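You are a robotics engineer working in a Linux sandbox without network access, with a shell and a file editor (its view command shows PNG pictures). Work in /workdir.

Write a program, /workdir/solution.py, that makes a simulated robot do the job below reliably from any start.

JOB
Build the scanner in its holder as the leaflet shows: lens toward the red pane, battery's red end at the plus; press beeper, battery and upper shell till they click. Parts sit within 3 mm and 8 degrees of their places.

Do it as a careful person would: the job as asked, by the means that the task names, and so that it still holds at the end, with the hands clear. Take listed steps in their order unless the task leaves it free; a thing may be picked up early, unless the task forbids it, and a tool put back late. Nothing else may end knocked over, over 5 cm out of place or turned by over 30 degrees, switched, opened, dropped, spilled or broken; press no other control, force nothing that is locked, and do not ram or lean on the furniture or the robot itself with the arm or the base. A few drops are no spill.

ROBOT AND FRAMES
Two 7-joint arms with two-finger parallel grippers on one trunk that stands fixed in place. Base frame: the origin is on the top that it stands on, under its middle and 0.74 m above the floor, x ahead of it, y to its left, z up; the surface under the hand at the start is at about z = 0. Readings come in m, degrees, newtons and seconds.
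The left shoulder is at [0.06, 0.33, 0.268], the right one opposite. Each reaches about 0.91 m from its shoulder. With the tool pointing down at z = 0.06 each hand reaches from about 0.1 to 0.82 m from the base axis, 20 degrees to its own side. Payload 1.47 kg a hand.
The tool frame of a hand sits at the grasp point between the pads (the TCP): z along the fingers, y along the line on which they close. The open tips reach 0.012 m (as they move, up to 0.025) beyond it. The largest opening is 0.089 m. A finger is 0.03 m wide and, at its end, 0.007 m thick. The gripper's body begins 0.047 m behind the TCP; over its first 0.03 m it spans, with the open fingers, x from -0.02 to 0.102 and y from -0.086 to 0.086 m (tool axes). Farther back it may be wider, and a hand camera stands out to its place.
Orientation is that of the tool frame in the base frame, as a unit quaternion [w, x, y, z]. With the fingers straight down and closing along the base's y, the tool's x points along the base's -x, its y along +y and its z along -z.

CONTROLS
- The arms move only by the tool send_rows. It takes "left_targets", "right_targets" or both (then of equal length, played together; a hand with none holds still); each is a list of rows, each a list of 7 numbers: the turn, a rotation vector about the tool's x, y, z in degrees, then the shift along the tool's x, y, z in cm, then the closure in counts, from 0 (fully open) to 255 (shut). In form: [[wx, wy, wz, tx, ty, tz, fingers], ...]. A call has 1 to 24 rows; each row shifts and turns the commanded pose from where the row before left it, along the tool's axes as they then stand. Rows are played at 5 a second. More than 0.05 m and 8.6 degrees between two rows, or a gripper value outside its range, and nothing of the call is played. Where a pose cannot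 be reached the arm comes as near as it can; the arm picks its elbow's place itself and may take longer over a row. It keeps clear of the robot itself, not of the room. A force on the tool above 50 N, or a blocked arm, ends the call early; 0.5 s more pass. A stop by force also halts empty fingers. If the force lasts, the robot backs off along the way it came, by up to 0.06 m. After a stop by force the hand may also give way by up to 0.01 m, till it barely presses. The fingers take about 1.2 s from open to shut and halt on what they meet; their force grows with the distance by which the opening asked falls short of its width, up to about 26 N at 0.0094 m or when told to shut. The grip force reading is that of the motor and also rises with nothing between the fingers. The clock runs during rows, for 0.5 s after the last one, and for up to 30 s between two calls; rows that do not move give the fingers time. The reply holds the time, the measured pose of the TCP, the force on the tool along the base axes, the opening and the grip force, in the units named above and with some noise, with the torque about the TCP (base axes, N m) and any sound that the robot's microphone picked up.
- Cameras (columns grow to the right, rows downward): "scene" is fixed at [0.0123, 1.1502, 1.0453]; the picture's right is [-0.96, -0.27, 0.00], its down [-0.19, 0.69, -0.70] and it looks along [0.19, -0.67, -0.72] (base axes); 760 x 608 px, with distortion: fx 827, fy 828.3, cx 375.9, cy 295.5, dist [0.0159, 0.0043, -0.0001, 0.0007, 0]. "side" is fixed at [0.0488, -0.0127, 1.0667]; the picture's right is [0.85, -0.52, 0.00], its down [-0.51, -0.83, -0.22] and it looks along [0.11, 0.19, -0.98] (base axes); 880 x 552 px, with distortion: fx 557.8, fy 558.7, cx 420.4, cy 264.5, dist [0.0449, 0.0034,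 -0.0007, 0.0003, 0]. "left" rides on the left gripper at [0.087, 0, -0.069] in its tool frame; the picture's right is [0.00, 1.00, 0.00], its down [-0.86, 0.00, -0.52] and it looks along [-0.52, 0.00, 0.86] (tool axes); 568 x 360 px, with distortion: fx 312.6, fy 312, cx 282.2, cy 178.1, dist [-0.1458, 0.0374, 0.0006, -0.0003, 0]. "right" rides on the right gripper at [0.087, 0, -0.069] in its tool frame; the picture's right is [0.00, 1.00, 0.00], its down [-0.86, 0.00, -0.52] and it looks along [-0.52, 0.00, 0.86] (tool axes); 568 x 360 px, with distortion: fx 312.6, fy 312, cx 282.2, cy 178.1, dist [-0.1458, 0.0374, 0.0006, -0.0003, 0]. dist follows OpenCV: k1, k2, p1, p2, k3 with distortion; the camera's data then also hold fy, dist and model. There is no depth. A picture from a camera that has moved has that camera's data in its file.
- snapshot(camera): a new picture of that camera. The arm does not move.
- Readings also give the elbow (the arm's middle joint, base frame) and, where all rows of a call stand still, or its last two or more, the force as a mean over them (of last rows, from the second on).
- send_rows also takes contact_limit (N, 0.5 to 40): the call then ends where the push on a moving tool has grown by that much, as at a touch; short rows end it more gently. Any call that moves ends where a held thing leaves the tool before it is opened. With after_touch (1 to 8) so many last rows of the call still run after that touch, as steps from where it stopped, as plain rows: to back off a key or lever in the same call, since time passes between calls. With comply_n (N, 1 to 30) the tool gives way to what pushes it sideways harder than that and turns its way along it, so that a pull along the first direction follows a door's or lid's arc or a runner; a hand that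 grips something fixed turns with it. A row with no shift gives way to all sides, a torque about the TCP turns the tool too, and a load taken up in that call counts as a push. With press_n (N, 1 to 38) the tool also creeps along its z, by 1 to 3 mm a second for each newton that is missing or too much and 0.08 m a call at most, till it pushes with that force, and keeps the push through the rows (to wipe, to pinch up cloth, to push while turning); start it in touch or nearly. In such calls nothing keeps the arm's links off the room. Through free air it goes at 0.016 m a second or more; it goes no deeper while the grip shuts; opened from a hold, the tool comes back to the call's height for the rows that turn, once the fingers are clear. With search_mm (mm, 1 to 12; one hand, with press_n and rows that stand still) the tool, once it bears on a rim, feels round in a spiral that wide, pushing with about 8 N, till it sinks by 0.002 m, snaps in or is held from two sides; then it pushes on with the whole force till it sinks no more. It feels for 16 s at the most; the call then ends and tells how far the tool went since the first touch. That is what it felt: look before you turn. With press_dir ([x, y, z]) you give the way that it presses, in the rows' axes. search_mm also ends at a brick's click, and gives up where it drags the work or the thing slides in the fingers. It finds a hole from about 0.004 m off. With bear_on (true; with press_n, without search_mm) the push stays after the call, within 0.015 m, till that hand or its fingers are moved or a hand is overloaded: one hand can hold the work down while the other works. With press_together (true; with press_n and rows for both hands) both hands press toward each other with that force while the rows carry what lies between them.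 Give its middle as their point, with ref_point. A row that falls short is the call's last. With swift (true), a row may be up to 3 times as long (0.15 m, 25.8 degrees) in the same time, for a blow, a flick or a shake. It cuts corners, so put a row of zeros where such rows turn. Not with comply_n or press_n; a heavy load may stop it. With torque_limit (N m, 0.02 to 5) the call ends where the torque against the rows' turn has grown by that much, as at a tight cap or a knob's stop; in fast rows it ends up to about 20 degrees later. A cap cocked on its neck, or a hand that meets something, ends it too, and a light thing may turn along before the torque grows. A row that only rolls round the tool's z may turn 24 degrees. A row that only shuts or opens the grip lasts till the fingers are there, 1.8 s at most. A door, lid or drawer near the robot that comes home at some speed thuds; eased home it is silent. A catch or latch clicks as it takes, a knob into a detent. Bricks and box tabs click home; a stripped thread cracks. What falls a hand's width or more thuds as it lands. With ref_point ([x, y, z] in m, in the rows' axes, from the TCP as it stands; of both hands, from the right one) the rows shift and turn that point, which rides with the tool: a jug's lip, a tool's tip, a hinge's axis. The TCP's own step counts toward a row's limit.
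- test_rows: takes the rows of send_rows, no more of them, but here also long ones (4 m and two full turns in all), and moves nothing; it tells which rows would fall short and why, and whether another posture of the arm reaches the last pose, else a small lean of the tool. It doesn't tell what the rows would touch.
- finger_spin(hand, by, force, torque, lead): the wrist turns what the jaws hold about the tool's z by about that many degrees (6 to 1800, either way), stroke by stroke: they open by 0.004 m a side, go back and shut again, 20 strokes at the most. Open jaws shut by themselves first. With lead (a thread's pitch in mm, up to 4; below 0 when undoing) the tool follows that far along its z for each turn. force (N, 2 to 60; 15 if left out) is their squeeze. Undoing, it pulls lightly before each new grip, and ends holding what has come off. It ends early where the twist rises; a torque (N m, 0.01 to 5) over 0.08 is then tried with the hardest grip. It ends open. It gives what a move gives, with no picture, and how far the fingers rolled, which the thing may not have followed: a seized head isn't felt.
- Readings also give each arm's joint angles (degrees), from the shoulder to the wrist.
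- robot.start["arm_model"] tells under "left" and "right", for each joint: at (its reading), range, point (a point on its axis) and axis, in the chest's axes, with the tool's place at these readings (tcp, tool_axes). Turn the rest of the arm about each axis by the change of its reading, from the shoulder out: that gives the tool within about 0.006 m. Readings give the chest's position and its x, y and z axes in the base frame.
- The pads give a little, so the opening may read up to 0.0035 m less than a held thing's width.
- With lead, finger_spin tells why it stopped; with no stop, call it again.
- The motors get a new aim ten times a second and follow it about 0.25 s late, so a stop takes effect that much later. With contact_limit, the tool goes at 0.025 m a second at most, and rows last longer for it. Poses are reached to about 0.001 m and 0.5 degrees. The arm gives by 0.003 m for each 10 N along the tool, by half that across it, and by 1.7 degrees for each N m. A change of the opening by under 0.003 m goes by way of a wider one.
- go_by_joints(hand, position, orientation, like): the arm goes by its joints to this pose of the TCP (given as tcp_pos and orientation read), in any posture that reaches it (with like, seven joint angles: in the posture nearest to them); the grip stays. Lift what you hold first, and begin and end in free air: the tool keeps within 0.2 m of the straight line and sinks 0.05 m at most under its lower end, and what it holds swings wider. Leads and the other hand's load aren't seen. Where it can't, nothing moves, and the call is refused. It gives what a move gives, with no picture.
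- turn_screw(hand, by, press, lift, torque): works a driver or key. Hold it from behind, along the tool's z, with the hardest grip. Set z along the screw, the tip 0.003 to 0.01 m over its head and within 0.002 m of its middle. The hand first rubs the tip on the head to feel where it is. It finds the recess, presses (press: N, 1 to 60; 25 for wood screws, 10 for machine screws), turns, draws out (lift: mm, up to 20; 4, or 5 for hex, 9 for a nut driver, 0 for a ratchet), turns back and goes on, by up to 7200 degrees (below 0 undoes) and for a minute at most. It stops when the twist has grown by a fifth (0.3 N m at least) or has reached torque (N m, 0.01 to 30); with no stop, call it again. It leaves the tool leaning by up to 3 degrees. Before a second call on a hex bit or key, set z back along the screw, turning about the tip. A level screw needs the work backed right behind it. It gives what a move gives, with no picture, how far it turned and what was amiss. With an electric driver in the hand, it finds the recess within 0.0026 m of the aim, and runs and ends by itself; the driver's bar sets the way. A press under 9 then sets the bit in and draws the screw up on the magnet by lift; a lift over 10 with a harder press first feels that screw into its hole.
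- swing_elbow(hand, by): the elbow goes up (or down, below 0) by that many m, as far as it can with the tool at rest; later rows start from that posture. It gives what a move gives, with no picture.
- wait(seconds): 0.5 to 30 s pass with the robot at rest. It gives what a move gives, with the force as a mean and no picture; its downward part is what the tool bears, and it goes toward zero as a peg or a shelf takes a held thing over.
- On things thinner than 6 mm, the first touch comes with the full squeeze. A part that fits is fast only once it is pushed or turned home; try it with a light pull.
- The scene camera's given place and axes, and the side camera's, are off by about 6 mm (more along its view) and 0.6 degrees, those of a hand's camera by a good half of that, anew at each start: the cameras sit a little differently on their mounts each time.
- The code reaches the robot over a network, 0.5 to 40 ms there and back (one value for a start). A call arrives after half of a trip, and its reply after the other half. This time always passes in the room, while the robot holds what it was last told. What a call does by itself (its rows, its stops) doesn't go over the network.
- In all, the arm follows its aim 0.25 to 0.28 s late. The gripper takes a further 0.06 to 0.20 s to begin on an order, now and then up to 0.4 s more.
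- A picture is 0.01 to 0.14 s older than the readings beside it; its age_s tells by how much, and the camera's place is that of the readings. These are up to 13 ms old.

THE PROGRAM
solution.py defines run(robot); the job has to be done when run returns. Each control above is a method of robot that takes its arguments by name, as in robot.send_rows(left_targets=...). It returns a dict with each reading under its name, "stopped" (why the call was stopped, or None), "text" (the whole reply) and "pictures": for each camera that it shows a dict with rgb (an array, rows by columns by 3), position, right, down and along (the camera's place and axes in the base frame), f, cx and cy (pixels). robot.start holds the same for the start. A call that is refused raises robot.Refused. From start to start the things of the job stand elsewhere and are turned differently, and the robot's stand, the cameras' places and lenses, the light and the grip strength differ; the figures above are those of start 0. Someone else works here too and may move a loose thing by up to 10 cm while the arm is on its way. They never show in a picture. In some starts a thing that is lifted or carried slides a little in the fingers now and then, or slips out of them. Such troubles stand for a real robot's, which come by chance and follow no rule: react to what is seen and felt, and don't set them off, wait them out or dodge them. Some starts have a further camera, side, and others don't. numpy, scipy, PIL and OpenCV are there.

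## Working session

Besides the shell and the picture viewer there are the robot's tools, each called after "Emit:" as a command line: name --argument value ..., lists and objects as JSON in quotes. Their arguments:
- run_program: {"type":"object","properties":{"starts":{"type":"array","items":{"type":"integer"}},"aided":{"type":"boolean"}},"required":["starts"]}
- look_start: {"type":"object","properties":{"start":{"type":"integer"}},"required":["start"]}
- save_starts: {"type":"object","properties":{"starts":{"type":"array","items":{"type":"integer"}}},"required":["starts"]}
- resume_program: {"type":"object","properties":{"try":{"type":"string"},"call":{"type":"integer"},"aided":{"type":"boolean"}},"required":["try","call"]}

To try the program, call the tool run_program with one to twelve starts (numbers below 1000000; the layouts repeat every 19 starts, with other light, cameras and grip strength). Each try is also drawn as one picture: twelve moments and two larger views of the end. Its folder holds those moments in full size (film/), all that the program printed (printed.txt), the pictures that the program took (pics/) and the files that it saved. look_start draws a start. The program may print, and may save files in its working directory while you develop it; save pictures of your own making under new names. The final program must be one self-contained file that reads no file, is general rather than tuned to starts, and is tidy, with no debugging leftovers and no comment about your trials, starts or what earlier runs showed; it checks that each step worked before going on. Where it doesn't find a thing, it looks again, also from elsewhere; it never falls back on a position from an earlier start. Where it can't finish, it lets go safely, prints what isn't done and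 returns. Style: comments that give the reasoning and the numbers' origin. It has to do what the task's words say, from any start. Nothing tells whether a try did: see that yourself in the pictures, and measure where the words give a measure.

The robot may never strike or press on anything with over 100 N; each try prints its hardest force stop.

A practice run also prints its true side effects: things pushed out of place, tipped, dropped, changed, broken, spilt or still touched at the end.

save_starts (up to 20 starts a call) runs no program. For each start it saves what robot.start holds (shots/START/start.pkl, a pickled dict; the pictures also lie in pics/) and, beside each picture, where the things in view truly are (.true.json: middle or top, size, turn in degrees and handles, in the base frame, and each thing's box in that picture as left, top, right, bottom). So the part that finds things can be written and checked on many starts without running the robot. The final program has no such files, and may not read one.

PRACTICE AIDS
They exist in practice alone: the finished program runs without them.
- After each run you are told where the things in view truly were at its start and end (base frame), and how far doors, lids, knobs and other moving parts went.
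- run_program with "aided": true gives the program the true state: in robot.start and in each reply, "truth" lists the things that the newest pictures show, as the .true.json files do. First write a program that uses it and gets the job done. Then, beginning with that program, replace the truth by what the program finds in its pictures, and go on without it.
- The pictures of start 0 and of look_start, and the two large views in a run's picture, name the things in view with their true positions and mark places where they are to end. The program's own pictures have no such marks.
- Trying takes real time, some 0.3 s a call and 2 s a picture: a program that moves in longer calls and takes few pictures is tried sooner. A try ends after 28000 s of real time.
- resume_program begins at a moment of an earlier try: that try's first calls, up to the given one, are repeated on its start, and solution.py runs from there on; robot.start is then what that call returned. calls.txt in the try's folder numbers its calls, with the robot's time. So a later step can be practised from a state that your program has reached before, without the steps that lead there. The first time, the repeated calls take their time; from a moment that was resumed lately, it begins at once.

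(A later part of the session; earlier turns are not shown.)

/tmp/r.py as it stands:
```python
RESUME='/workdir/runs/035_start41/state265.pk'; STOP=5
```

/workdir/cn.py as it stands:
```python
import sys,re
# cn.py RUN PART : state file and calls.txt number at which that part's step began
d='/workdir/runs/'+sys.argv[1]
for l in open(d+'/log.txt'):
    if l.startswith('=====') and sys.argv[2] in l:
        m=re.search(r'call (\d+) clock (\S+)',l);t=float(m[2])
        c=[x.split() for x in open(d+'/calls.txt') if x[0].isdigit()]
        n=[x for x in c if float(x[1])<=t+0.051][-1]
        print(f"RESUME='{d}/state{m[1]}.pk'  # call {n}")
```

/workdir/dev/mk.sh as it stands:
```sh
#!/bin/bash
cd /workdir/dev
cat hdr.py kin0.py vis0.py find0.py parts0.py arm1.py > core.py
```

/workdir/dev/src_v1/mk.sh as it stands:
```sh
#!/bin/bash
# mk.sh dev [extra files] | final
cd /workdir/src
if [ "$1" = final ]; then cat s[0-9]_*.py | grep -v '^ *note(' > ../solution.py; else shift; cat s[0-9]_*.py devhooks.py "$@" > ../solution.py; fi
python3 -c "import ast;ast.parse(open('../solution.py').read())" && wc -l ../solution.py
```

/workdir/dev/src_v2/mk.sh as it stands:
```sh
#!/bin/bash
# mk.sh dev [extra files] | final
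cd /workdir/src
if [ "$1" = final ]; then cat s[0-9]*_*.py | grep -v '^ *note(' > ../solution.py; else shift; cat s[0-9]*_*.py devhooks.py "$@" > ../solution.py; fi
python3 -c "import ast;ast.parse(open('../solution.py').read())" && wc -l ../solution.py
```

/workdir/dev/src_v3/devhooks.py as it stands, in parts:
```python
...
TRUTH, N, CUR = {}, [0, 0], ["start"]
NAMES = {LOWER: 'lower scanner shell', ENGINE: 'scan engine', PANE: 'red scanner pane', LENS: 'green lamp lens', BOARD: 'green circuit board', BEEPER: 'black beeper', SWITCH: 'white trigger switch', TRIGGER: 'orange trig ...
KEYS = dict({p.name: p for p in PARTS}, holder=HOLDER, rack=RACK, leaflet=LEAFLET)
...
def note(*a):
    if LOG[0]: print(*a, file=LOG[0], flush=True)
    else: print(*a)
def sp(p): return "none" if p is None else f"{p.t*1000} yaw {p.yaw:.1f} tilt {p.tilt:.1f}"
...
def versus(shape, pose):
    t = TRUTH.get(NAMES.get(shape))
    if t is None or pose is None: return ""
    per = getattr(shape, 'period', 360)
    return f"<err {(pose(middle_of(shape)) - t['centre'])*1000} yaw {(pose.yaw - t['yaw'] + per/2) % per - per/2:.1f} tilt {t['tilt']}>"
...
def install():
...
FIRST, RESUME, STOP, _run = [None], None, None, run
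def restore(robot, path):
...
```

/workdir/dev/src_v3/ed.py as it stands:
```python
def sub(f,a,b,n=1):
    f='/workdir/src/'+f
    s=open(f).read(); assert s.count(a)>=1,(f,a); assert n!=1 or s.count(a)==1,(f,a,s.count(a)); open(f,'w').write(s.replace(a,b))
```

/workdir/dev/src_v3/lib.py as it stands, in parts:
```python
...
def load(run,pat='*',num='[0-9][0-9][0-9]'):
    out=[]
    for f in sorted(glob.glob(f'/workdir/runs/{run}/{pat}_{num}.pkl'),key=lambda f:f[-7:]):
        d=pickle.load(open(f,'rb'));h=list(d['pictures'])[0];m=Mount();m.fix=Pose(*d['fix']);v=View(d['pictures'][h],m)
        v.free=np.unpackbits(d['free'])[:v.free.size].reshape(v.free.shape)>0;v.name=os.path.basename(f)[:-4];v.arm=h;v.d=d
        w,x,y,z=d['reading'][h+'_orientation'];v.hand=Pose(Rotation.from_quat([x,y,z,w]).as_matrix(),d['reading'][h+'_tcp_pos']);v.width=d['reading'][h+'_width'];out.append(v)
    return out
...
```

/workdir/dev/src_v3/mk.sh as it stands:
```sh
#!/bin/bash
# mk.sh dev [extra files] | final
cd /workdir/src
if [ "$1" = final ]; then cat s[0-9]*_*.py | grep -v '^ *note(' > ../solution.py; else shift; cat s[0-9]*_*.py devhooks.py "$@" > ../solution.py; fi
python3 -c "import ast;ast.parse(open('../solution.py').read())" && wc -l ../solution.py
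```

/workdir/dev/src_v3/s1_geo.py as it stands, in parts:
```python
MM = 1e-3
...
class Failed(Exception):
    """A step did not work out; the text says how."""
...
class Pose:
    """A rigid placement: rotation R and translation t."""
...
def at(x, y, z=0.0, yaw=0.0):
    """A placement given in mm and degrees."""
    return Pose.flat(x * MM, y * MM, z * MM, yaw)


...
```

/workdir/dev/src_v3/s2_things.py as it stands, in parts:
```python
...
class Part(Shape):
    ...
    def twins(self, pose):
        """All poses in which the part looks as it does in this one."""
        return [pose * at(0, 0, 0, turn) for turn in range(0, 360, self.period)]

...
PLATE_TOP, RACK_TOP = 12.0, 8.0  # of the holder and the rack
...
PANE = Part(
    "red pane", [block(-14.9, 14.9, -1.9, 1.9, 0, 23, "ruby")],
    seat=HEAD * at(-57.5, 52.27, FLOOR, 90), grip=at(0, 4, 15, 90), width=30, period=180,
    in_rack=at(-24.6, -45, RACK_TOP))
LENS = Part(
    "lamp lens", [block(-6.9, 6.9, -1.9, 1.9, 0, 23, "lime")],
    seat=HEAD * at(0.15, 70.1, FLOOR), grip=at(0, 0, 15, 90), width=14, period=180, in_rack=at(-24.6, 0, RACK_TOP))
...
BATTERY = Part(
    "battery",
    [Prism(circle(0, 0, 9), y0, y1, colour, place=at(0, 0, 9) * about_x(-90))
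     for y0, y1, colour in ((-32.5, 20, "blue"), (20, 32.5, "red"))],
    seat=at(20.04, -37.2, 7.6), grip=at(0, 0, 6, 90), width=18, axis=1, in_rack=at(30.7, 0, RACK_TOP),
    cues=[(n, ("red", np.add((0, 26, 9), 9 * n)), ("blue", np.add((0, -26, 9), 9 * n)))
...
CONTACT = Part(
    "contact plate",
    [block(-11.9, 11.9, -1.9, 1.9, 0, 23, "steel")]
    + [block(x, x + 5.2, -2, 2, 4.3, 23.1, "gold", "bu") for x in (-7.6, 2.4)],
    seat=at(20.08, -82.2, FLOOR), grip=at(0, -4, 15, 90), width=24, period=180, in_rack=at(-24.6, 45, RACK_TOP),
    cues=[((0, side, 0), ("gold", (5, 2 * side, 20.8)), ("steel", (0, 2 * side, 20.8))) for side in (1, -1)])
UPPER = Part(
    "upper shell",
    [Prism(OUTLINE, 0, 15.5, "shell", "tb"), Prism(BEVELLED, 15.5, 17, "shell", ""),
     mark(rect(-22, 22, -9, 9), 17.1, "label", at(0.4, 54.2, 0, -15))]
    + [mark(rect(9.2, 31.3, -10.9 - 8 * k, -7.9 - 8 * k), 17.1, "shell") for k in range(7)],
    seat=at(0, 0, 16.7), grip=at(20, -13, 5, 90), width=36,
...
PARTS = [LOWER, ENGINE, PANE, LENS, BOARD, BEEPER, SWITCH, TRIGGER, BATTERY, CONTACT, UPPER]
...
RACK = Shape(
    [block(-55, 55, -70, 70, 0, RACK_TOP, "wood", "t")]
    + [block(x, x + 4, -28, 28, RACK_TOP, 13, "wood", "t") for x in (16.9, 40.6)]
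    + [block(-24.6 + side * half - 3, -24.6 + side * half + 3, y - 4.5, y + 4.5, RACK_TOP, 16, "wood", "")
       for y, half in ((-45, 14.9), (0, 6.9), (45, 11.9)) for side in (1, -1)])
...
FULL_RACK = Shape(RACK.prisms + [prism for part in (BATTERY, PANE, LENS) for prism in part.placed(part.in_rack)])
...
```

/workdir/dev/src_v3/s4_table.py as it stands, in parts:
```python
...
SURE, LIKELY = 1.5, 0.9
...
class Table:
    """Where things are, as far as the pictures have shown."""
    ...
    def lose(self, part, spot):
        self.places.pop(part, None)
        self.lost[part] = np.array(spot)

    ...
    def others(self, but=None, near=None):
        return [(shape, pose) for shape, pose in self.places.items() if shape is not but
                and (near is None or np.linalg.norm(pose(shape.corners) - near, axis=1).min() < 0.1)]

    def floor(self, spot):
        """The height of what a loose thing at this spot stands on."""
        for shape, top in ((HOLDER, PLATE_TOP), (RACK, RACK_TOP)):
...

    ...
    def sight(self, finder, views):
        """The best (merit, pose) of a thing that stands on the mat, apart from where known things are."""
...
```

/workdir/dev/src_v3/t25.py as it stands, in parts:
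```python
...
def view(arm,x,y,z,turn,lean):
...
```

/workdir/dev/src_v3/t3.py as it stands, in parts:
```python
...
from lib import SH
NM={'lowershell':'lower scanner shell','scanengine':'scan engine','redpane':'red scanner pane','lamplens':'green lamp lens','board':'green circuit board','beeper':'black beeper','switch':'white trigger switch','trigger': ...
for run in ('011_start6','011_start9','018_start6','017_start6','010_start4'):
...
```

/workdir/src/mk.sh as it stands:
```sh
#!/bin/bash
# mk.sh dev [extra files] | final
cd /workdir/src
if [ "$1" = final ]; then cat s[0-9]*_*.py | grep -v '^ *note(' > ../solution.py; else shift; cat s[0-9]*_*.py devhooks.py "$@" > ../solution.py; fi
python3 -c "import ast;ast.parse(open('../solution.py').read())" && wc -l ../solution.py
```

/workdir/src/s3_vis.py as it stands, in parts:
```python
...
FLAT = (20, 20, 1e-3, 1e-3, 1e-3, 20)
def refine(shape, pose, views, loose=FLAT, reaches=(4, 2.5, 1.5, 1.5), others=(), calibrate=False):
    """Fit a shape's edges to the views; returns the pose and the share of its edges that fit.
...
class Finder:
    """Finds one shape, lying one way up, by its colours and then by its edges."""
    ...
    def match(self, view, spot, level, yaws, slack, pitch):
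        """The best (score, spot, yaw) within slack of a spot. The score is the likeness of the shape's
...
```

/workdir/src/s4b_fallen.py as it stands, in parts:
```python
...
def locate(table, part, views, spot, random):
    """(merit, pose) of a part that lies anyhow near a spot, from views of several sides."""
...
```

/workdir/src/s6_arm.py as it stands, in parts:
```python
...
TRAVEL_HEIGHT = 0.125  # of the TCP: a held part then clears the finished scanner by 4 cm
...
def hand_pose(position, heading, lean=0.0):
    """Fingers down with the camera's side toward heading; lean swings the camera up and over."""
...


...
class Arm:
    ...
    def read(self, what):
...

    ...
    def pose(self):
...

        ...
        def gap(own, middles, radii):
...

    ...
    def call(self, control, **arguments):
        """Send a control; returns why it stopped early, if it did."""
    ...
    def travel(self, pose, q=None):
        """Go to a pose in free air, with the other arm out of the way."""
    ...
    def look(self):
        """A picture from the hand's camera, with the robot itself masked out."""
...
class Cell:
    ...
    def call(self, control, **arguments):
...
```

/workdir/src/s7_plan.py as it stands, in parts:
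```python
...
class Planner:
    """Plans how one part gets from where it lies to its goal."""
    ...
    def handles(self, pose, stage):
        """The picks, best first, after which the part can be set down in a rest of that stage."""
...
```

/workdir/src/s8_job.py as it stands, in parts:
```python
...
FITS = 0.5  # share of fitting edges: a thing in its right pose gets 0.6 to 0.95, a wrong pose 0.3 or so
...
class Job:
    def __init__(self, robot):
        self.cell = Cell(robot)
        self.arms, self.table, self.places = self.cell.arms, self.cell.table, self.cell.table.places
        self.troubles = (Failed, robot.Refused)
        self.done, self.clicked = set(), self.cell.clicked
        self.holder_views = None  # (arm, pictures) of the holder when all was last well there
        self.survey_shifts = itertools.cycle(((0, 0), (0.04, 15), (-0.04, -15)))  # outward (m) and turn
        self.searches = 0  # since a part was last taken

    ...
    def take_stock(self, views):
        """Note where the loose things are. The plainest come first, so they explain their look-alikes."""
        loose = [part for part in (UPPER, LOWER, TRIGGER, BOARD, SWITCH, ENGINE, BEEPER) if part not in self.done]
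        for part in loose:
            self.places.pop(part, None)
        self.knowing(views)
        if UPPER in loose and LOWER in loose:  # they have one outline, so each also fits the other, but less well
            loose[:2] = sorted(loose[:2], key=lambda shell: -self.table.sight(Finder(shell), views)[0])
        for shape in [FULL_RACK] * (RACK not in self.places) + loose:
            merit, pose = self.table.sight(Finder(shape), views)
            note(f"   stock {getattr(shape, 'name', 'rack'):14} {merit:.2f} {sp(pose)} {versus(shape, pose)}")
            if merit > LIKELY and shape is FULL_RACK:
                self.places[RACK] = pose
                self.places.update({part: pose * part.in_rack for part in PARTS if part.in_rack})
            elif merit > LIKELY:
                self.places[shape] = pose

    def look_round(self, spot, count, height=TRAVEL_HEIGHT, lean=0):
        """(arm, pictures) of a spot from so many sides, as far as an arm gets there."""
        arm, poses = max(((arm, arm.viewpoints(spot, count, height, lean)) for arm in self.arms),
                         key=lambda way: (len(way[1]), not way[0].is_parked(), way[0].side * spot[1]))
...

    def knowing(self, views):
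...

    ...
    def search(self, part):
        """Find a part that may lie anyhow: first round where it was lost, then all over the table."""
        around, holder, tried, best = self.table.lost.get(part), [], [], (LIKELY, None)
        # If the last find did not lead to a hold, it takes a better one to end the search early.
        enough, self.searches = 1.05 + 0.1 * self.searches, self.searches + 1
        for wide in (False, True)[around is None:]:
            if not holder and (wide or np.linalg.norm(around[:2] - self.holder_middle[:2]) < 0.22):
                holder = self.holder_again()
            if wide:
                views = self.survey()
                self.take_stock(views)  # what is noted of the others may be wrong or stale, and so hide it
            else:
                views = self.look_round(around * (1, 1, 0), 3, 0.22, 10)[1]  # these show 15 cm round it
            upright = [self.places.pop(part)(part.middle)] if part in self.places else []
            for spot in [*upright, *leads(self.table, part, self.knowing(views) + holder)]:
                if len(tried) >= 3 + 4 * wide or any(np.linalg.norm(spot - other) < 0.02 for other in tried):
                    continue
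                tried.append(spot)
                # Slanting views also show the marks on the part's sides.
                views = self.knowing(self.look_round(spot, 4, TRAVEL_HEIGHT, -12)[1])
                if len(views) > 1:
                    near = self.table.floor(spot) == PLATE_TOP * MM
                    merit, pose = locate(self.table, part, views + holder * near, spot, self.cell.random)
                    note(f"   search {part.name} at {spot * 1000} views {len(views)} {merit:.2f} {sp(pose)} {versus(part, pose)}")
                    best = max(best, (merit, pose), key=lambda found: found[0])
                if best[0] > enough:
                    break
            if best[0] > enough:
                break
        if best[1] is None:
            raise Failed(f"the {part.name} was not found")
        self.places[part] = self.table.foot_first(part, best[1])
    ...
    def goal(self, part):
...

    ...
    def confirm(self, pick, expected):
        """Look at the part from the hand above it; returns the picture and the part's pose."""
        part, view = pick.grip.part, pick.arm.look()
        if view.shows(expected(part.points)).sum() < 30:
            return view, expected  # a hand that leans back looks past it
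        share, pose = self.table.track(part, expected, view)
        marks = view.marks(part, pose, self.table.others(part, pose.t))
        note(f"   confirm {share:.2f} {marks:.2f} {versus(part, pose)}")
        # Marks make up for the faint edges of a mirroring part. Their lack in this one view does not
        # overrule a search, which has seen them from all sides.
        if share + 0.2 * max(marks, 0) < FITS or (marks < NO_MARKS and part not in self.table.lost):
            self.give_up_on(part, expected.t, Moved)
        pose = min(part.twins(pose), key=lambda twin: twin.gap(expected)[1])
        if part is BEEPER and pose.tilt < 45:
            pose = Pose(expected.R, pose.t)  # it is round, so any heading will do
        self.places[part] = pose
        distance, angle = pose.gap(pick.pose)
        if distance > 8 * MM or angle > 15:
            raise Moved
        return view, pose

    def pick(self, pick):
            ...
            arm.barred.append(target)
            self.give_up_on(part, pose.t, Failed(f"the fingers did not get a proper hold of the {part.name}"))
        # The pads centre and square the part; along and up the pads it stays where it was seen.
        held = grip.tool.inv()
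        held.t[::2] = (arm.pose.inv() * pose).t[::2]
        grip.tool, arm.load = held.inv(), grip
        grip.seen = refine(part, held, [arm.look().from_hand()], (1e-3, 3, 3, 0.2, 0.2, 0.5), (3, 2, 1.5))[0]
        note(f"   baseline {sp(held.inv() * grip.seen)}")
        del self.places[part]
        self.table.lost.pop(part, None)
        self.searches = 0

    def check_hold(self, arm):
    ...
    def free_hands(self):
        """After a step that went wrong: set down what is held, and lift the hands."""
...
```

View /tmp/a.png

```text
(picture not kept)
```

```bash
cd /workdir; grep -l "battery slipped" runs/*/log.txt runs/*/printed.txt 2>/dev/null | tr '\n' ' '; echo; for f in $(grep -l "battery slipped" runs/*/log.txt); do echo "## $f"; grep -B3 -A30 "battery slipped" $f | grep "FORCED\|left the tool\|search\|heard" | sed 's/  */ /g' | cut -c1-170 | head -4; done; python3 - <<'EOF'
import pickle,glob,numpy as np
for run in ('040_start57','040_start58','040_start59','040_start60'):
    print(run);last=None
    for f in sorted(glob.glob(f'/workdir/runs/{run}/battery_*.pkl'))[:16]:
        d=pickle.load(open(f,'rb'));t=d['truth']['blue battery']
        if t['centre']!=last: print('  ',f[-7:-4],d['reading']['clock'],t['centre'],t['yaw'],t['tilt'])
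        last=t['centre']
EOF
```

```text
runs/031_start19/log.txt runs/038_start52/log.txt runs/040_start57/log.txt runs/040_start58/log.txt runs/040_start59/log.txt runs/040_start60/log.txt runs/031_start19/printed.txt runs/038_start52/printed.txt runs/040_start57/printed.txt runs/040_start58/printed.txt runs/040_start59/printed.txt runs/040_start60/printed.txt 
## runs/031_start19/log.txt
 call 723 send_rows stopped in row 4 (right hand): the held thing left the tool; the commanded pose is now the measured one []
 search battery at [247.5 231. 24.5] views 4 1.29 [268. 230.09 19.31] yaw -90.8 tilt 0.3 <err [-0.96 0.09 -0.69] yaw 0.2 tilt 13>
 call 765 go_by_joints stopped (right hand): the held thing left the tool; the commanded pose is now the measured one ['heard: thud, thud, thud']
 search battery at [436.5 161. 7. ] views 4 1.41 [432.83 140.55 7.97] yaw 161.4 tilt 0.4 <err [-0.15 -0.39 -0.03] yaw -0.6 tilt 8>
## runs/038_start52/log.txt
 FORCED DROP share 0.46 lean 2 at [362.9 -87.1 125.1]
 call 990 send_rows ['heard: thud']
 search battery at [344. -96.5 10.5] views 4 2.08 [365.76 -93.15 0. ] yaw -78.6 tilt 0.0 <err [-0.24 0.85 0. ] yaw -0.6 tilt 16>
 call 1025 send_rows stopped in row 6 (right hand): the held thing left the tool; the commanded pose is now the measured one []
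## runs/040_start57/log.txt
 FORCED DROP lift 0.073 lean 6 at [304.1 60.9 112.8]
 call 505 send_rows ['heard: thud, thud']
 search battery at [291. 229.5 21. ] views 4 0.50 [278.69 215.66 30.7 ] yaw -49.7 tilt 31.0 <err [174.22 741.65 769.41] yaw 79.3 tilt 105>
 search battery at [333. 61.5 14. ] views 4 0.10 [338.7 95.86 22.05] yaw 122.1 tilt 18.3 <err [233.1 620.36 761.59] yaw -108.9 tilt 105>
## runs/040_start58/log.txt
 FORCED DROP lift 0.071 lean 2 at [ 256.5 -190.4 109.5]
 call 479 send_rows ['heard: thud']
 search battery at [293. 31.5 21. ] views 4 0.50 [265.93 27.49 7.95] yaw -102.7 tilt 13.5 <err [354.98 949.02 747.7 ] yaw 103.3 tilt 54>
 search battery at [359.5 87.5 45.5] views 4 0.50 [384.52 92.87 41.79] yaw 88.5 tilt 46.3 <err [ 465.02 1015.04 779.01] yaw -65.5 tilt 54>
## runs/040_start59/log.txt
 FORCED DROP lift 0.074 lean 4 at [ 194.2 -187.6 114.9]
 search battery at [ 202. -138.5 14. ] views 4 1.84 [ 215.43 -156.35 8. ] yaw -142.5 tilt 0.0 <err [ 0.43 -0.35 -0. ] yaw -179.5 tilt 137>
## runs/040_start60/log.txt
 FORCED DROP lift 0.088 lean 5 at [ 359.7 -253.9 127.6]
 search battery at [ 322.5 -259.5 21. ] views 4 1.73 [ 338.31 -244.48 12.1 ] yaw -41.2 tilt 8.5 <err [ 0.19 0.52 -1. ] yaw 173.8 tilt 141>
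040_start57
   129 771.4 [0.304, 0.057, 0.017] -85.0 9
   131 781.4 [0.304, 0.058, 0.017] -85.0 9
   132 796.2 [0.108, -0.523, -0.731] -129.0 105
040_start58
   117 730.1 [0.256, -0.193, 0.017] -105.0 7
   119 739.1 [0.256, -0.192, 0.017] -105.0 9
   120 751.6 [-0.087, -0.922, -0.731] 154.0 54
040_start59
   148 959.0 [0.185, -0.189, 0.017] -88.0 9
   151 980.4 [0.215, -0.156, 0.017] 37.0 137
   160 1025.0 [0.215, -0.157, 0.017] 38.0 137
   161 1042.0 [0.319, -0.18, 0.009] -30.0 135
   163 1050.0 [0.32, -0.18, 0.009] -30.0 139
040_start60
   123 757.1 [0.359, -0.256, 0.017] -75.0 9
   126 777.5 [0.339, -0.244, 0.022] 145.0 141
   138 837.6 [0.34, -0.243, 0.021] 144.0 141
```

```bash
cd /workdir; python3 - <<'EOF'
import glob,re,pickle,numpy as np
names={'lower shell':'lower scanner shell','scan engine':'scan engine','red pane':'red scanner pane','lamp lens':'green lamp lens','circuit board':'green circuit board','beeper':'black beeper','trigger switch':'white trigger switch','trigger':'orange trigger','battery':'blue battery','contact plate':'charging contact plate','upper shell':'upper scanner shell'}
for f in sorted(glob.glob('runs/0[34]*/log.txt')):
    L=open(f).read().split('\n');d=f[:-8]
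    for i,l in enumerate(L):
        m=re.match('Trying again: the (.*) slipped',l)
        if not m or any('FORCED' in x for x in L[max(0,i-4):i]): continue
        pb=[int(x.split()[1]) for x in L[:i] if x.startswith('      pic')];pa=[int(x.split()[1]) for x in L[i:] if x.startswith('      pic')]
        if not pb or not pa: continue
        try:
            A=pickle.load(open(glob.glob(f'{d}/*_{pb[-1]:03d}.pkl')[0],'rb'));B=pickle.load(open(glob.glob(f'{d}/*_{pa[min(5,len(pa)-1)]:03d}.pkl')[0],'rb'))
            a,b=A['truth'][names[m[1]]],B['truth'][names[m[1]]]
        except Exception as e: continue
        c=[x for x in L[max(0,i-3):i] if 'left the tool' in x]
        how=re.sub(r'\(.*one','',c[0].strip())[9:] if c else '?'
        print(d[5:],m[1][-7:],how[:60],a['centre'],'->',np.round((np.array(b['centre'])-a['centre'])*1000),'yaw',a['yaw'],b['yaw'],'tilt',a['tilt'],b['tilt'])
EOF
```

```text
031_start19 battery send_rows stopped in row 4  [] [0.268, 0.23, 0.029] -> [1. 0. 0.] yaw -90.0 -91.0 tilt 16 13
031_start19 battery go_by_joints stopped  ['heard: thud, thud, thud'] [0.269, 0.23, 0.029] -> [164. -89. -12.] yaw -90.0 162.0 tilt 12 8
031_start20 r shell send_rows stopped in row 6  [] [0.293, 0.481, 0.009] -> [-5.  1.  0.] yaw -151.0 -155.0 tilt 0 0
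034_start38 r shell send_rows stopped in row 6  [] [0.437, 0.561, 0.009] -> [-3.  1.  0.] yaw -122.0 -120.0 tilt 0 0
034_start42  engine o_by_joints stopped  [] [0.142, -0.017, 0.011] -> [-16.  11.   0.] yaw 157.0 -122.0 tilt 0 90
034_start43 beeper go_by_joints stopped  ['heard: thud'] [0.288, -0.262, 0.008] -> [52. 20. -2.] yaw -3.0 64.0 tilt 1 90
035_start41 r shell o_by_joints stopped  [] [0.393, 0.109, 0.011] -> [-83. -90.  16.] yaw 86.0 -16.0 tilt 0 10
035_start41 t board go_by_joints stopped  ['heard: thud'] [0.212, -0.426, 0.009] -> [75. 77. -2.] yaw 28.0 91.0 tilt 0 150
035_start41 beeper go_by_joints stopped  ['heard: thud'] [0.212, -0.303, 0.008] -> [ 57. 162.  -2.] yaw 95.0 158.0 tilt 0 90
035_start41  switch send_rows stopped in row 4  ['stops so far: 3, the hardest a [0.197, -0.252, 0.011] -> [ 69. -24.  -4.] yaw -33.0 -164.0 tilt 0 90
035_start42 trigger ? [0.459, -0.25, 0.011] -> [ 13. -41.  -2.] yaw -93.0 -91.0 tilt 0 90
035_start47  switch go_by_joints stopped  ['heard: thud'] [0.447, -0.262, 0.011] -> [-28.  37.   0.] yaw 61.0 11.0 tilt 0 0
037_start41 t board send_rows stopped in row 1  [] [0.268, -0.254, 0.014] -> [ 55. 371.  -5.] yaw -28.0 -118.0 tilt 11 0
038_start52 mp lens go_by_joints stopped  ['heard: thud'] [0.302, -0.089, 0.002] -> [14. -6.  5.] yaw -89.0 -39.0 tilt 90 90
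038_start52 battery  send_rows stopped in row 6  [] [0.366, -0.093, 0.009] -> [-6. 10.  0.] yaw -79.0 -76.0 tilt 16 71
040_start57 ed pane ? [0.242, 0.099, 0.015] -> [-95. 178. -13.] yaw -86.0 144.0 tilt 116 90
040_start59 trigger go_by_joints stopped  [] [0.361, 0.19, 0.011] -> [ 21. -54.  -3.] yaw -59.0 78.0 tilt 0 90
040_start59 trigger go_by_joints stopped  [] [0.317, 0.18, 0.011] -> [91. 36. -2.] yaw -5.0 20.0 tilt 0 90
040_start60 t board send_rows stopped in row 6  [] [0.21, -0.426, 0.009] -> [0. 2. 0.] yaw 28.0 22.0 tilt 0 0
```

```bash
cd /workdir/src; python3 /workdir/cn.py 040_start59 battery; cat > x5.py <<'EOF'

def run(robot):
    install()
    job = restore(robot, RESUME)
    for speed, lean in ((0.03, 0), (0.08, 0), (0.2, 0), (0.0, 12)):
        job.cell.part = BATTERY
        for _ in range(4):
            try:
                job.free_hands()
                if BATTERY not in job.places: job.search(BATTERY)
                planner = Planner(job.cell, BATTERY, job.goal(BATTERY))
                pick = next(p for p in planner.handles(job.places[BATTERY], 0) if p.arm.name == 'right' and p.grip.width < 0.03 and p.pose.gap(p.pose)[0] == 0)
                job.pick(pick); break
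            except Failed as e: print('again', e)
        arm = pick.arm
        arm.travel(hand_pose((0.35, -0.55, TRAVEL_HEIGHT), 0, lean))
        arm.load = None
        d = arm.pose.R.T @ np.array([0, speed * 0.2 * 100, 0])
        rows = [[0, 0, 0, *d, 255]] * 2 + [[0, 0, 0, *d, 150]] * 5
        arm.closure = 150
        job.cell.call('send_rows', right_targets=[[float(x) for x in r] for r in rows])
        note('SPEED', speed, lean, arm.pose.t)
        for k in range(7):
            r = job.cell.call('snapshot', camera='scene')
            t = TRUTH['blue battery']; note('   ', r['clock'], t['centre'], t['yaw'], t['tilt'])
            job.cell.call('wait', seconds=0.5 + 0.5 * k)
        job.table.lose(BATTERY, TRUTH['blue battery']['centre'])
EOF
```

```text
RESUME='/workdir/runs/040_start59/state580.pk'  # call ['616', '948.5', 's', 'snapshot']
```

```bash
cd /workdir/src; echo "RESUME='/workdir/runs/040_start59/state580.pk'" > /tmp/r.py; ./mk.sh dev /tmp/r.py x5.py
```

```text
2258 ../solution.py
```

Emit:
resume_program --try "040_start59" --call 616 --aided true

```text
start 59: the program crashed; ended at 972 s after 16 calls; force stops 0; side effects: none; picture: runs/041_start59/film.png
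truly, at the start (base frame, m): lower scanner shell middle [0.266, 0.286, 0.011], turned -97.0 degrees; red scanner pane middle [0.138, -0.136, 0.02], turned -88.0 degrees; green lamp lens middle [0.183, -0.134, 0.02], turned -88.0 degrees; charging contact plate middle [0.228, -0.133, 0.02], turned -88.0 degrees; scan engine middle [0.18, -0.263, 0.011], turned 40.0 degrees; green circuit board middle [0.461, -0.241, 0.009], turned 52.0 degrees; white trigger switch middle [0.257, -0.054, 0.011], turned 60.0 degrees; orange trigger middle [0.36, 0.19, 0.011], turned -60.0 degrees; black beeper middle [0.343, -0.239, 0.008], turned -168.0 degrees; blue battery middle [0.185, -0.188, 0.017], turned -88.0 degrees; upper scanner shell middle [0.303, 0.492, 0.009], turned -109.0 degrees; leaflet middle [0.538, 0.093, 0.133], turned -93.0 degrees; small parts rack middle [0.184, -0.159, 0.008], turned -88.0 degrees
truly, at the end (base frame, m): lower scanner shell middle [0.305, 0.05, 0.023], turned -90.0 degrees; red scanner pane middle [0.37, 0.092, 0.029], turned -15.0 degrees; green lamp lens middle [0.373, 0.031, 0.029], turned -105.0 degrees; charging contact plate middle [0.227, -0.133, 0.02], turned -87.0 degrees; scan engine middle [0.366, 0.074, 0.028], turned -105.0 degrees; green circuit board middle [0.355, 0.033, 0.03], turned -105.0 degrees; white trigger switch middle [0.318, 0.03, 0.028], turned -90.0 degrees; orange trigger middle [0.317, 0.05, 0.028], turned -89.0 degrees; black beeper middle [0.351, 0.025, 0.03], turned 129.0 degrees; blue battery middle [0.386, -0.528, 0.009], turned -83.0 degrees; upper scanner shell middle [0.303, 0.492, 0.009], turned -109.0 degrees; small parts rack middle [0.183, -0.16, 0.008], turned -87.0 degrees
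Traceback (most recent call last):
  File "solution.py", line 2256, in run
    t = TRUTH['blue battery']; note('   ', r['clock'], t['centre'], t['yaw'], t['tilt'])
                                           ~^^^^^^^^^
KeyError: 'clock'
```

```bash
cd /workdir/src; sed -i "s/r\['clock'\]/job.cell.reading['clock']/" x5.py; ./mk.sh dev /tmp/r.py x5.py; grep -n "clock" x5.py
```

```text
2258 ../solution.py
25:            t = TRUTH['blue battery']; note('   ', job.cell.reading['clock'], t['centre'], t['yaw'], t['tilt'])
```

Emit:
resume_program --try "040_start59" --call 616 --aided true

```text
start 59: the program crashed; ended at 1123 s after 103 calls; force stops 0; side effects: none; picture: runs/042_start59/film.png
truly, at the start (base frame, m): lower scanner shell middle [0.266, 0.286, 0.011], turned -97.0 degrees; red scanner pane middle [0.138, -0.136, 0.02], turned -88.0 degrees; green lamp lens middle [0.183, -0.134, 0.02], turned -88.0 degrees; charging contact plate middle [0.228, -0.133, 0.02], turned -88.0 degrees; scan engine middle [0.18, -0.263, 0.011], turned 40.0 degrees; green circuit board middle [0.461, -0.241, 0.009], turned 52.0 degrees; white trigger switch middle [0.257, -0.054, 0.011], turned 60.0 degrees; orange trigger middle [0.36, 0.19, 0.011], turned -60.0 degrees; black beeper middle [0.343, -0.239, 0.008], turned -168.0 degrees; blue battery middle [0.185, -0.188, 0.017], turned -88.0 degrees; upper scanner shell middle [0.303, 0.492, 0.009], turned -109.0 degrees; leaflet middle [0.538, 0.093, 0.133], turned -93.0 degrees; small parts rack middle [0.184, -0.159, 0.008], turned -88.0 degrees
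truly, at the end (base frame, m): lower scanner shell middle [0.305, 0.05, 0.023], turned -90.0 degrees; red scanner pane middle [0.37, 0.092, 0.029], turned -15.0 degrees; green lamp lens middle [0.373, 0.031, 0.029], turned -105.0 degrees; charging contact plate middle [0.227, -0.133, 0.02], turned -88.0 degrees; scan engine middle [0.366, 0.074, 0.028], turned -105.0 degrees; green circuit board middle [0.355, 0.033, 0.03], turned -105.0 degrees; white trigger switch middle [0.318, 0.03, 0.028], turned -90.0 degrees; orange trigger middle [0.317, 0.05, 0.028], turned -89.0 degrees; black beeper middle [0.351, 0.025, 0.03], turned 129.0 degrees; blue battery middle [0.354, -0.537, 0.009], turned -123.0 degrees; upper scanner shell middle [0.303, 0.492, 0.009], turned -109.0 degrees; small parts rack middle [0.184, -0.16, 0.008], turned -88.0 degrees
Traceback (most recent call last):
  File "solution.py", line 2247, in run
    arm.travel(hand_pose((0.35, -0.55, TRAVEL_HEIGHT), 0, lean))
    ~~~~~~~~~~^^^^^^^^^^^^^^^^^^^^^^^^^^^^^^^^^^^^^^^^^^^^^^^^^^
  File "solution.py", line 1357, in travel
    self.go_by_joints(q, pose)
    ~~~~~~~~~~~~~~~~~^^^^^^^^^
  File "solution.py", line 1335, in go_by_joints
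    self.call("go_by_joints", hand=self.name, position=pose.t.tolist(), orientation=[w, x, y, z],
    ~~~~~~~~~^^^^^^^^^^^^^^^^^^^^^^^^^^^^^^^^^^^^^^^^^^^^^^^^^^^^^^^^^^^^^^^^^^^^^^^^^^^^^^^^^^^^
  File "solution.py", line 1323, in call
    raise Dropped(f"the {part.name} slipped out of the fingers")
<run_path>.Dropped: the battery slipped out of the fingers
```

```bash
cd /workdir; grep -A9 "SPEED" runs/042_start59/log.txt | grep -v "pic\|--" | cut -c1-140
```

```text
SPEED 0.03 0 [ 0.35 -0.51  0.12]
    974.5 [0.413, -0.528, 0.009] -85.0 15
    975.6 [0.413, -0.528, 0.009] -85.0 15
    977.1 [0.413, -0.528, 0.009] -85.0 15
    979.1 [0.413, -0.528, 0.009] -85.0 15
    981.6 [0.413, -0.528, 0.009] -85.0 15
    984.7 [0.413, -0.528, 0.009] -85.0 15
    988.2 [0.413, -0.528, 0.009] -85.0 15
SPEED 0.08 0 [ 0.35 -0.44  0.12]
    1046.9 [0.35, -0.492, 0.009] 94.0 40
    1047.9 [0.35, -0.492, 0.009] 94.0 40
    1049.4 [0.35, -0.492, 0.009] 94.0 40
    1051.5 [0.35, -0.492, 0.009] 94.0 40
    1054.0 [0.35, -0.492, 0.009] 94.0 40
    1057.0 [0.35, -0.492, 0.009] 94.0 40
    1060.5 [0.35, -0.492, 0.009] 94.0 40
```

```bash
cd /workdir/src; cat > /tmp/e.py <<'EOF'
from ed import sub
sub('s8_job.py','''        self.holder_views = None''','''        self.racked = {part for part in PARTS if part.in_rack}  # those whose places follow from the rack's
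        self.holder_views = None''')
sub('s8_job.py','''        for part in loose:
            self.places.pop(part, None)
        self.knowing(views)
        if UPPER in loose''','''        rack = self.places.get(RACK)
        for shape in (RACK, *self.racked, *loose):
            self.places.pop(shape, None)
        merit, pose = self.table.sight(Finder(RACK if rack else FULL_RACK), self.knowing(views))
        note(f"   stock rack {merit:.2f} {sp(pose)} {versus(RACK, pose)}")
        if merit > LIKELY:
            rack = min(pose, pose * at(0, 0, 0, 180), key=lambda guess: guess.gap(rack or pose)[1])
        if rack is None:
            raise Failed("the rack was not found")
        self.place_rack(rack)
        if UPPER in loose''')
sub('s8_job.py','''        for shape in [FULL_RACK] * (RACK not in self.places) + loose:
            merit, pose = self.table.sight(Finder(shape), views)
            note(f"   stock {getattr(shape, 'name', 'rack'):14} {merit:.2f} {sp(pose)} {versus(shape, pose)}")
            if merit > LIKELY and shape is FULL_RACK:
                self.places[RACK] = pose
                self.places.update({part: pose * part.in_rack for part in PARTS if part.in_rack})
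            elif merit > LIKELY:
                self.places[shape] = pose
''','''        for part in loose:
            merit, pose = self.table.sight(Finder(part), views)
            note(f"   stock {part.name:14} {merit:.2f} {sp(pose)} {versus(part, pose)}")
            if merit > LIKELY:
                self.places[part] = pose

    def place_rack(self, pose):
        self.places.update({RACK: pose, **{part: pose * part.in_rack for part in self.racked}})

    def refit_rack(self, views):
        """The survey places the rack to 4 mm or so, and it slides when something falls on it."""
        rack = self.places[RACK]
        pose, share = refine(RACK, rack, views, FLAT, (16, 12, 8, 5, 3, 2, 1.5), self.table.others(RACK, rack.t))
        note(f"   rack {share:.2f} {versus(RACK, pose)}")
        if share >= FITS:
            self.place_rack(pose)
''')
sub('s8_job.py','''        for wide in (False, True)[around is None:]:
''','''        for wide in (False, True)[around is None or part in self.racked:]:  # the whole rack may have moved
''')
sub('s8_job.py','''            upright = [self.places.pop(part)(part.middle)] if part in self.places else []
''','''            upright = [self.places.pop(part)(part.middle)] if part in self.places else []
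            self.racked.discard(part)
''')
sub('s8_job.py','''                views = self.knowing(self.look_round(spot, 4, TRAVEL_HEIGHT, -12)[1])
                if len(views) > 1:
                    near = self.table.floor(spot) == PLATE_TOP * MM
                    merit, pose = locate(self.table, part, views + holder * near, spot, self.cell.random)
''','''                views = self.look_round(spot, 4, TRAVEL_HEIGHT, -12)[1]
                if len(views) > 1:
                    if self.table.floor(spot) == RACK_TOP * MM:
                        self.refit_rack(views)
                    views = self.knowing(views) + holder * (self.table.floor(spot) == PLATE_TOP * MM)
                    merit, pose = locate(self.table, part, views, spot, self.cell.random)
''')
sub('s8_job.py','''        part, view = pick.grip.part, pick.arm.look()
        if view.shows''','''        part, view = pick.grip.part, pick.arm.look()
        if part in self.racked:
            self.refit_rack([view])
            expected = min(part.twins(self.places[part]), key=lambda twin: twin.gap(expected)[1])
        if view.shows''')
sub('s8_job.py','''        del self.places[part]
        self.table.lost.pop(part, None)
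''','''        del self.places[part]
        self.racked.discard(part)
        self.table.lost.pop(part, None)
''')
EOF
python3 - < /tmp/e.py && ./mk.sh dev; cat > t36.py <<'EOF'
from lib import *
import lib
lib.note=lambda *a:None
rng=np.random.default_rng(0)
for run in sorted(glob.glob('/workdir/runs/0[34]*_start*')):
    if not '034'<=run[14:17]<='040': continue
    for pat,part in (('redpane',PANE),('lamplens',LENS),('battery',BATTERY),('contactplate',CONTACT)):
        fs=sorted(glob.glob(f'{run}/{pat}_*.pkl'))[:2];out=[]
        for f in fs:
            v=load(run[14:],pat,f[-7:-4])[0];d=v.d
            if d.get('caller','confirm')!='confirm' or 'small parts rack' not in d['truth']: continue
            TRUTH.clear();TRUTH.update(d['truth']);T=Table();T.places.update({KEYS[n]:Pose(*p) for n,p in d['places'].items()})
            for k in range(2):
                rack=T.places[RACK]*(at(*rng.normal(size=2)*3,0,rng.normal()*1.5) if k else Pose())
                oth=[(s,rack*s.in_rack if getattr(s,'in_rack',None) and PARTS.index(s)>=PARTS.index(part) else p) for s,p in T.others(RACK,rack.t)]
                pose,share=refine(RACK,rack,[v],FLAT,(16,12,8,5,3,2,1.5),oth)
                t=TRUTH[NAMES[part]];e=lambda r:np.linalg.norm(((r*part.in_rack)(part.middle)-t['centre'])[:2])*1000
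                out.append(f"{e(rack):.1f}>{e(pose):.1f} ({share:.2f})"+('XX' if e(pose)>2.2 else ''))
        if out: print(run[14:],pat[:7],' '.join(out))
EOF
python3 t36.py
```

```text
2253 ../solution.py
034_start38 redpane 1.0>0.6 (0.72) 0.8>0.6 (0.72) 1.0>0.9 (0.67) 1.9>0.9 (0.67)
034_start38 lamplen 1.0>0.6 (0.64) 4.3>0.6 (0.67) 1.0>0.4 (0.73) 5.2>0.4 (0.68)
034_start38 battery 1.2>2.2 (0.78)XX 6.3>2.3 (0.84)XX 1.2>2.6 (0.67)XX 2.7>2.6 (0.67)XX
034_start38 contact 0.5>1.2 (0.77) 3.1>1.2 (0.77) 0.5>1.2 (0.69) 4.6>1.2 (0.69)
034_start40 redpane 1.4>0.5 (0.70) 3.2>0.5 (0.73) 1.4>0.8 (0.65) 2.2>0.8 (0.66)
034_start40 lamplen 1.3>0.8 (0.72) 2.0>0.9 (0.72) 1.3>0.5 (0.72) 2.9>0.5 (0.75)
034_start40 battery 2.5>1.8 (0.60) 0.7>1.8 (0.66) 2.5>2.1 (0.61) 7.4>2.5 (0.62)XX
034_start40 contact 1.2>1.3 (0.74) 5.2>1.3 (0.74) 1.2>1.3 (0.72) 3.4>1.3 (0.72)
034_start41 redpane 0.9>1.1 (0.70) 6.2>1.1 (0.74) 0.9>1.1 (0.67) 3.4>1.1 (0.61)
034_start41 lamplen 0.9>0.7 (0.69) 3.4>0.7 (0.69) 0.9>0.5 (0.72) 4.7>0.5 (0.74)
034_start42 redpane 1.6>0.5 (0.74) 5.4>0.5 (0.74) 1.6>0.3 (0.76) 3.2>0.4 (0.77)
034_start42 lamplen 1.6>1.0 (0.64) 4.3>1.0 (0.66) 1.6>1.0 (0.74) 8.1>0.6 (0.64)
034_start43 redpane 1.8>0.2 (0.68) 5.8>0.2 (0.67) 1.8>0.6 (0.63) 5.6>0.5 (0.64)
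034_start43 lamplen 2.2>0.2 (0.73) 4.5>0.2 (0.73) 2.2>0.3 (0.69) 4.0>0.3 (0.63)
034_start43 battery 1.3>2.5 (0.67)XX 3.8>2.5 (0.71)XX 1.3>2.4 (0.68)XX 4.6>2.5 (0.61)XX
034_start43 contact 1.9>0.2 (0.81) 4.4>0.2 (0.81) 1.9>0.5 (0.81) 5.1>0.5 (0.81)
034_start44 redpane 1.7>1.1 (0.74) 2.8>1.1 (0.74) 1.7>0.9 (0.70) 4.9>0.8 (0.61)
034_start44 lamplen 1.0>0.4 (0.69) 3.8>0.3 (0.70) 1.0>0.7 (0.72) 5.3>0.6 (0.68)
034_start44 battery 0.2>0.1 (0.63) 6.6>0.2 (0.66) 0.2>0.5 (0.58) 0.6>0.5 (0.58)
034_start44 contact 0.4>1.0 (0.78) 3.0>1.0 (0.78) 0.4>1.3 (0.72) 2.1>1.3 (0.72)
035_start41 redpane 1.2>0.8 (0.74) 3.1>0.8 (0.74) 1.2>0.8 (0.64) 6.4>0.8 (0.61)
035_start41 lamplen 0.5>0.6 (0.68) 4.8>0.6 (0.67) 0.5>0.5 (0.73) 4.4>0.6 (0.68)
035_start41 battery 1.5>1.8 (0.63) 5.4>1.7 (0.61) 1.5>1.9 (0.59) 7.5>2.2 (0.53)
035_start41 contact 0.8>0.9 (0.78) 8.9>0.9 (0.78) 0.8>1.2 (0.78) 1.7>1.2 (0.78)
035_start42 redpane 0.6>0.2 (0.77) 1.8>0.2 (0.77) 0.6>0.2 (0.77) 2.9>0.2 (0.77)
035_start42 lamplen 0.1>0.2 (0.67) 1.3>0.2 (0.67) 0.1>0.3 (0.74) 1.9>0.4 (0.72)
035_start42 battery 1.6>1.8 (0.65) 2.1>1.8 (0.64) 1.6>1.6 (0.59) 6.5>1.6 (0.70)
035_start42 contact 1.2>1.2 (0.82) 4.3>1.2 (0.82) 1.2>1.3 (0.75) 2.5>1.3 (0.75)
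035_start45 redpane 3.8>0.4 (0.79) 5.9>0.4 (0.83) 3.8>0.5 (0.67) 1.2>0.5 (0.67)
035_start45 lamplen 3.7>0.8 (0.70) 3.6>0.8 (0.70) 3.7>0.6 (0.72) 9.8>0.7 (0.74)
035_start45 battery 2.9>1.2 (0.65) 5.3>1.3 (0.65) 2.9>1.2 (0.60) 3.6>1.2 (0.61)
035_start45 contact 3.4>1.7 (0.72) 3.5>1.7 (0.72) 3.4>1.4 (0.74) 8.2>1.4 (0.74)
035_start46 redpane 0.3>0.8 (0.73) 2.9>0.8 (0.73) 0.3>1.7 (0.71) 5.3>1.7 (0.73)
035_start46 lamplen 0.7>0.5 (0.72) 3.2>0.6 (0.73) 0.7>0.7 (0.67) 5.6>0.7 (0.67)
035_start46 battery 1.7>2.7 (0.67)XX 4.3>2.7 (0.60)XX 1.7>2.6 (0.60)XX 2.3>2.6 (0.64)XX
035_start46 contact 1.1>1.9 (0.78) 7.0>1.9 (0.78) 1.1>1.2 (0.72) 2.6>1.2 (0.72)
035_start47 redpane 0.5>1.2 (0.75) 1.9>1.2 (0.75) 0.5>2.0 (0.68) 7.0>1.8 (0.50)
035_start47 lamplen 0.9>0.9 (0.66) 3.0>0.9 (0.64) 0.9>0.8 (0.74) 4.2>0.8 (0.76)
035_start47 battery 1.4>2.2 (0.64)XX 4.1>2.3 (0.69)XX 1.4>1.7 (0.57) 5.4>1.8 (0.65)
035_start47 contact 1.6>0.2 (0.79) 3.8>0.2 (0.79) 1.6>0.4 (0.76) 9.9>0.4 (0.76)
035_start48 redpane 0.3>0.9 (0.69) 5.4>0.9 (0.73) 0.3>1.0 (0.64) 5.4>1.0 (0.63)
035_start48 lamplen 0.4>0.7 (0.66) 8.1>0.7 (0.67) 0.4>0.9 (0.67) 3.4>1.0 (0.67)
035_start48 battery 1.3>2.3 (0.56)XX 5.0>2.3 (0.50)XX 1.3>2.0 (0.62) 4.4>2.1 (0.54)
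035_start48 contact 0.6>1.4 (0.79) 7.9>1.4 (0.79) 0.6>1.4 (0.79) 2.7>1.4 (0.79)
035_start49 redpane 0.9>1.1 (0.72) 3.3>1.1 (0.72) 0.9>0.8 (0.64) 3.2>0.8 (0.64)
035_start49 lamplen 0.8>1.1 (0.70) 9.8>1.1 (0.73) 0.8>1.0 (0.71) 4.2>1.1 (0.65)
035_start49 battery 1.8>1.9 (0.59) 3.6>1.9 (0.60) 1.8>2.3 (0.59)XX 6.1>2.6 (0.56)XX
035_start49 contact 0.6>0.7 (0.80) 3.3>0.7 (0.80) 0.6>0.6 (0.79) 2.8>0.6 (0.79)
035_start50 redpane 0.8>0.6 (0.73) 4.7>0.6 (0.71) 0.8>0.5 (0.64) 4.2>0.6 (0.58)
035_start50 lamplen 0.1>0.9 (0.81) 3.4>0.9 (0.81) 0.1>0.2 (0.70) 4.4>0.2 (0.71)
035_start50 battery 2.2>2.5 (0.68)XX 5.5>2.5 (0.62)XX 2.2>2.5 (0.60)XX 9.6>13.7 (0.39)XX
035_start50 contact 0.7>2.3 (0.78)XX 2.7>2.3 (0.78)XX 0.7>1.6 (0.72) 2.1>1.6 (0.72)
038_start51 redpane 0.6>0.8 (0.71) 6.8>0.8 (0.74) 0.6>1.0 (0.71) 2.9>1.0 (0.70)
038_start52 redpane 1.8>1.6 (0.69) 4.7>1.6 (0.67) 1.8>1.7 (0.63) 4.1>1.6 (0.57)
038_start52 lamplen 1.1>0.4 (0.67) 1.9>0.4 (0.67) 1.1>0.1 (0.71) 2.3>0.1 (0.69)
038_start52 battery 0.5>1.3 (0.66) 4.4>1.3 (0.63) 0.5>1.4 (0.63) 0.7>1.4 (0.63)
038_start52 contact 0.4>0.5 (0.76) 4.0>0.5 (0.76) 0.4>0.6 (0.74) 6.6>0.6 (0.74)
040_start57 redpane 0.6>0.3 (0.76) 4.6>0.3 (0.79) 0.6>0.7 (0.75) 4.1>0.7 (0.75)
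040_start57 lamplen 0.5>0.4 (0.74) 5.9>0.4 (0.76) 0.5>0.6 (0.73) 5.9>0.6 (0.77)
040_start57 battery 2.0>1.1 (0.59) 6.3>1.2 (0.59) 2.0>0.9 (0.60) 4.6>0.9 (0.60)
040_start58 redpane 1.0>1.3 (0.69) 7.0>1.3 (0.67) 1.0>1.4 (0.64) 3.5>1.4 (0.61)
040_start58 lamplen 1.3>0.4 (0.71) 1.3>0.3 (0.71) 1.3>0.1 (0.71) 2.1>0.1 (0.71)
040_start58 battery 0.2>1.4 (0.64) 4.0>1.3 (0.61) 0.2>1.8 (0.56) 4.0>1.8 (0.56)
040_start59 redpane 3.3>0.3 (0.64) 6.1>0.3 (0.64) 3.3>0.8 (0.57) 1.8>0.6 (0.59)
040_start59 lamplen 2.2>0.2 (0.72) 0.9>0.2 (0.72) 2.2>0.1 (0.81) 1.9>0.1 (0.77)
040_start59 battery 3.7>1.4 (0.61) 5.4>1.4 (0.61) 3.7>1.4 (0.56) 4.0>1.4 (0.59)
040_start59 contact 4.0>1.2 (0.77) 7.8>1.2 (0.77)
040_start60 redpane 3.4>1.3 (0.72) 2.4>1.3 (0.73) 3.4>1.0 (0.62) 11.3>0.9 (0.66)
040_start60 lamplen 2.4>0.5 (0.64) 4.7>0.5 (0.64) 2.4>0.3 (0.64) 3.5>0.3 (0.58)
040_start60 battery 1.5>1.0 (0.61) 4.8>1.0 (0.54) 1.5>1.4 (0.52) 3.5>1.4 (0.56)
040_start60 contact 5.5>1.9 (0.64) 4.1>1.9 (0.64)
```

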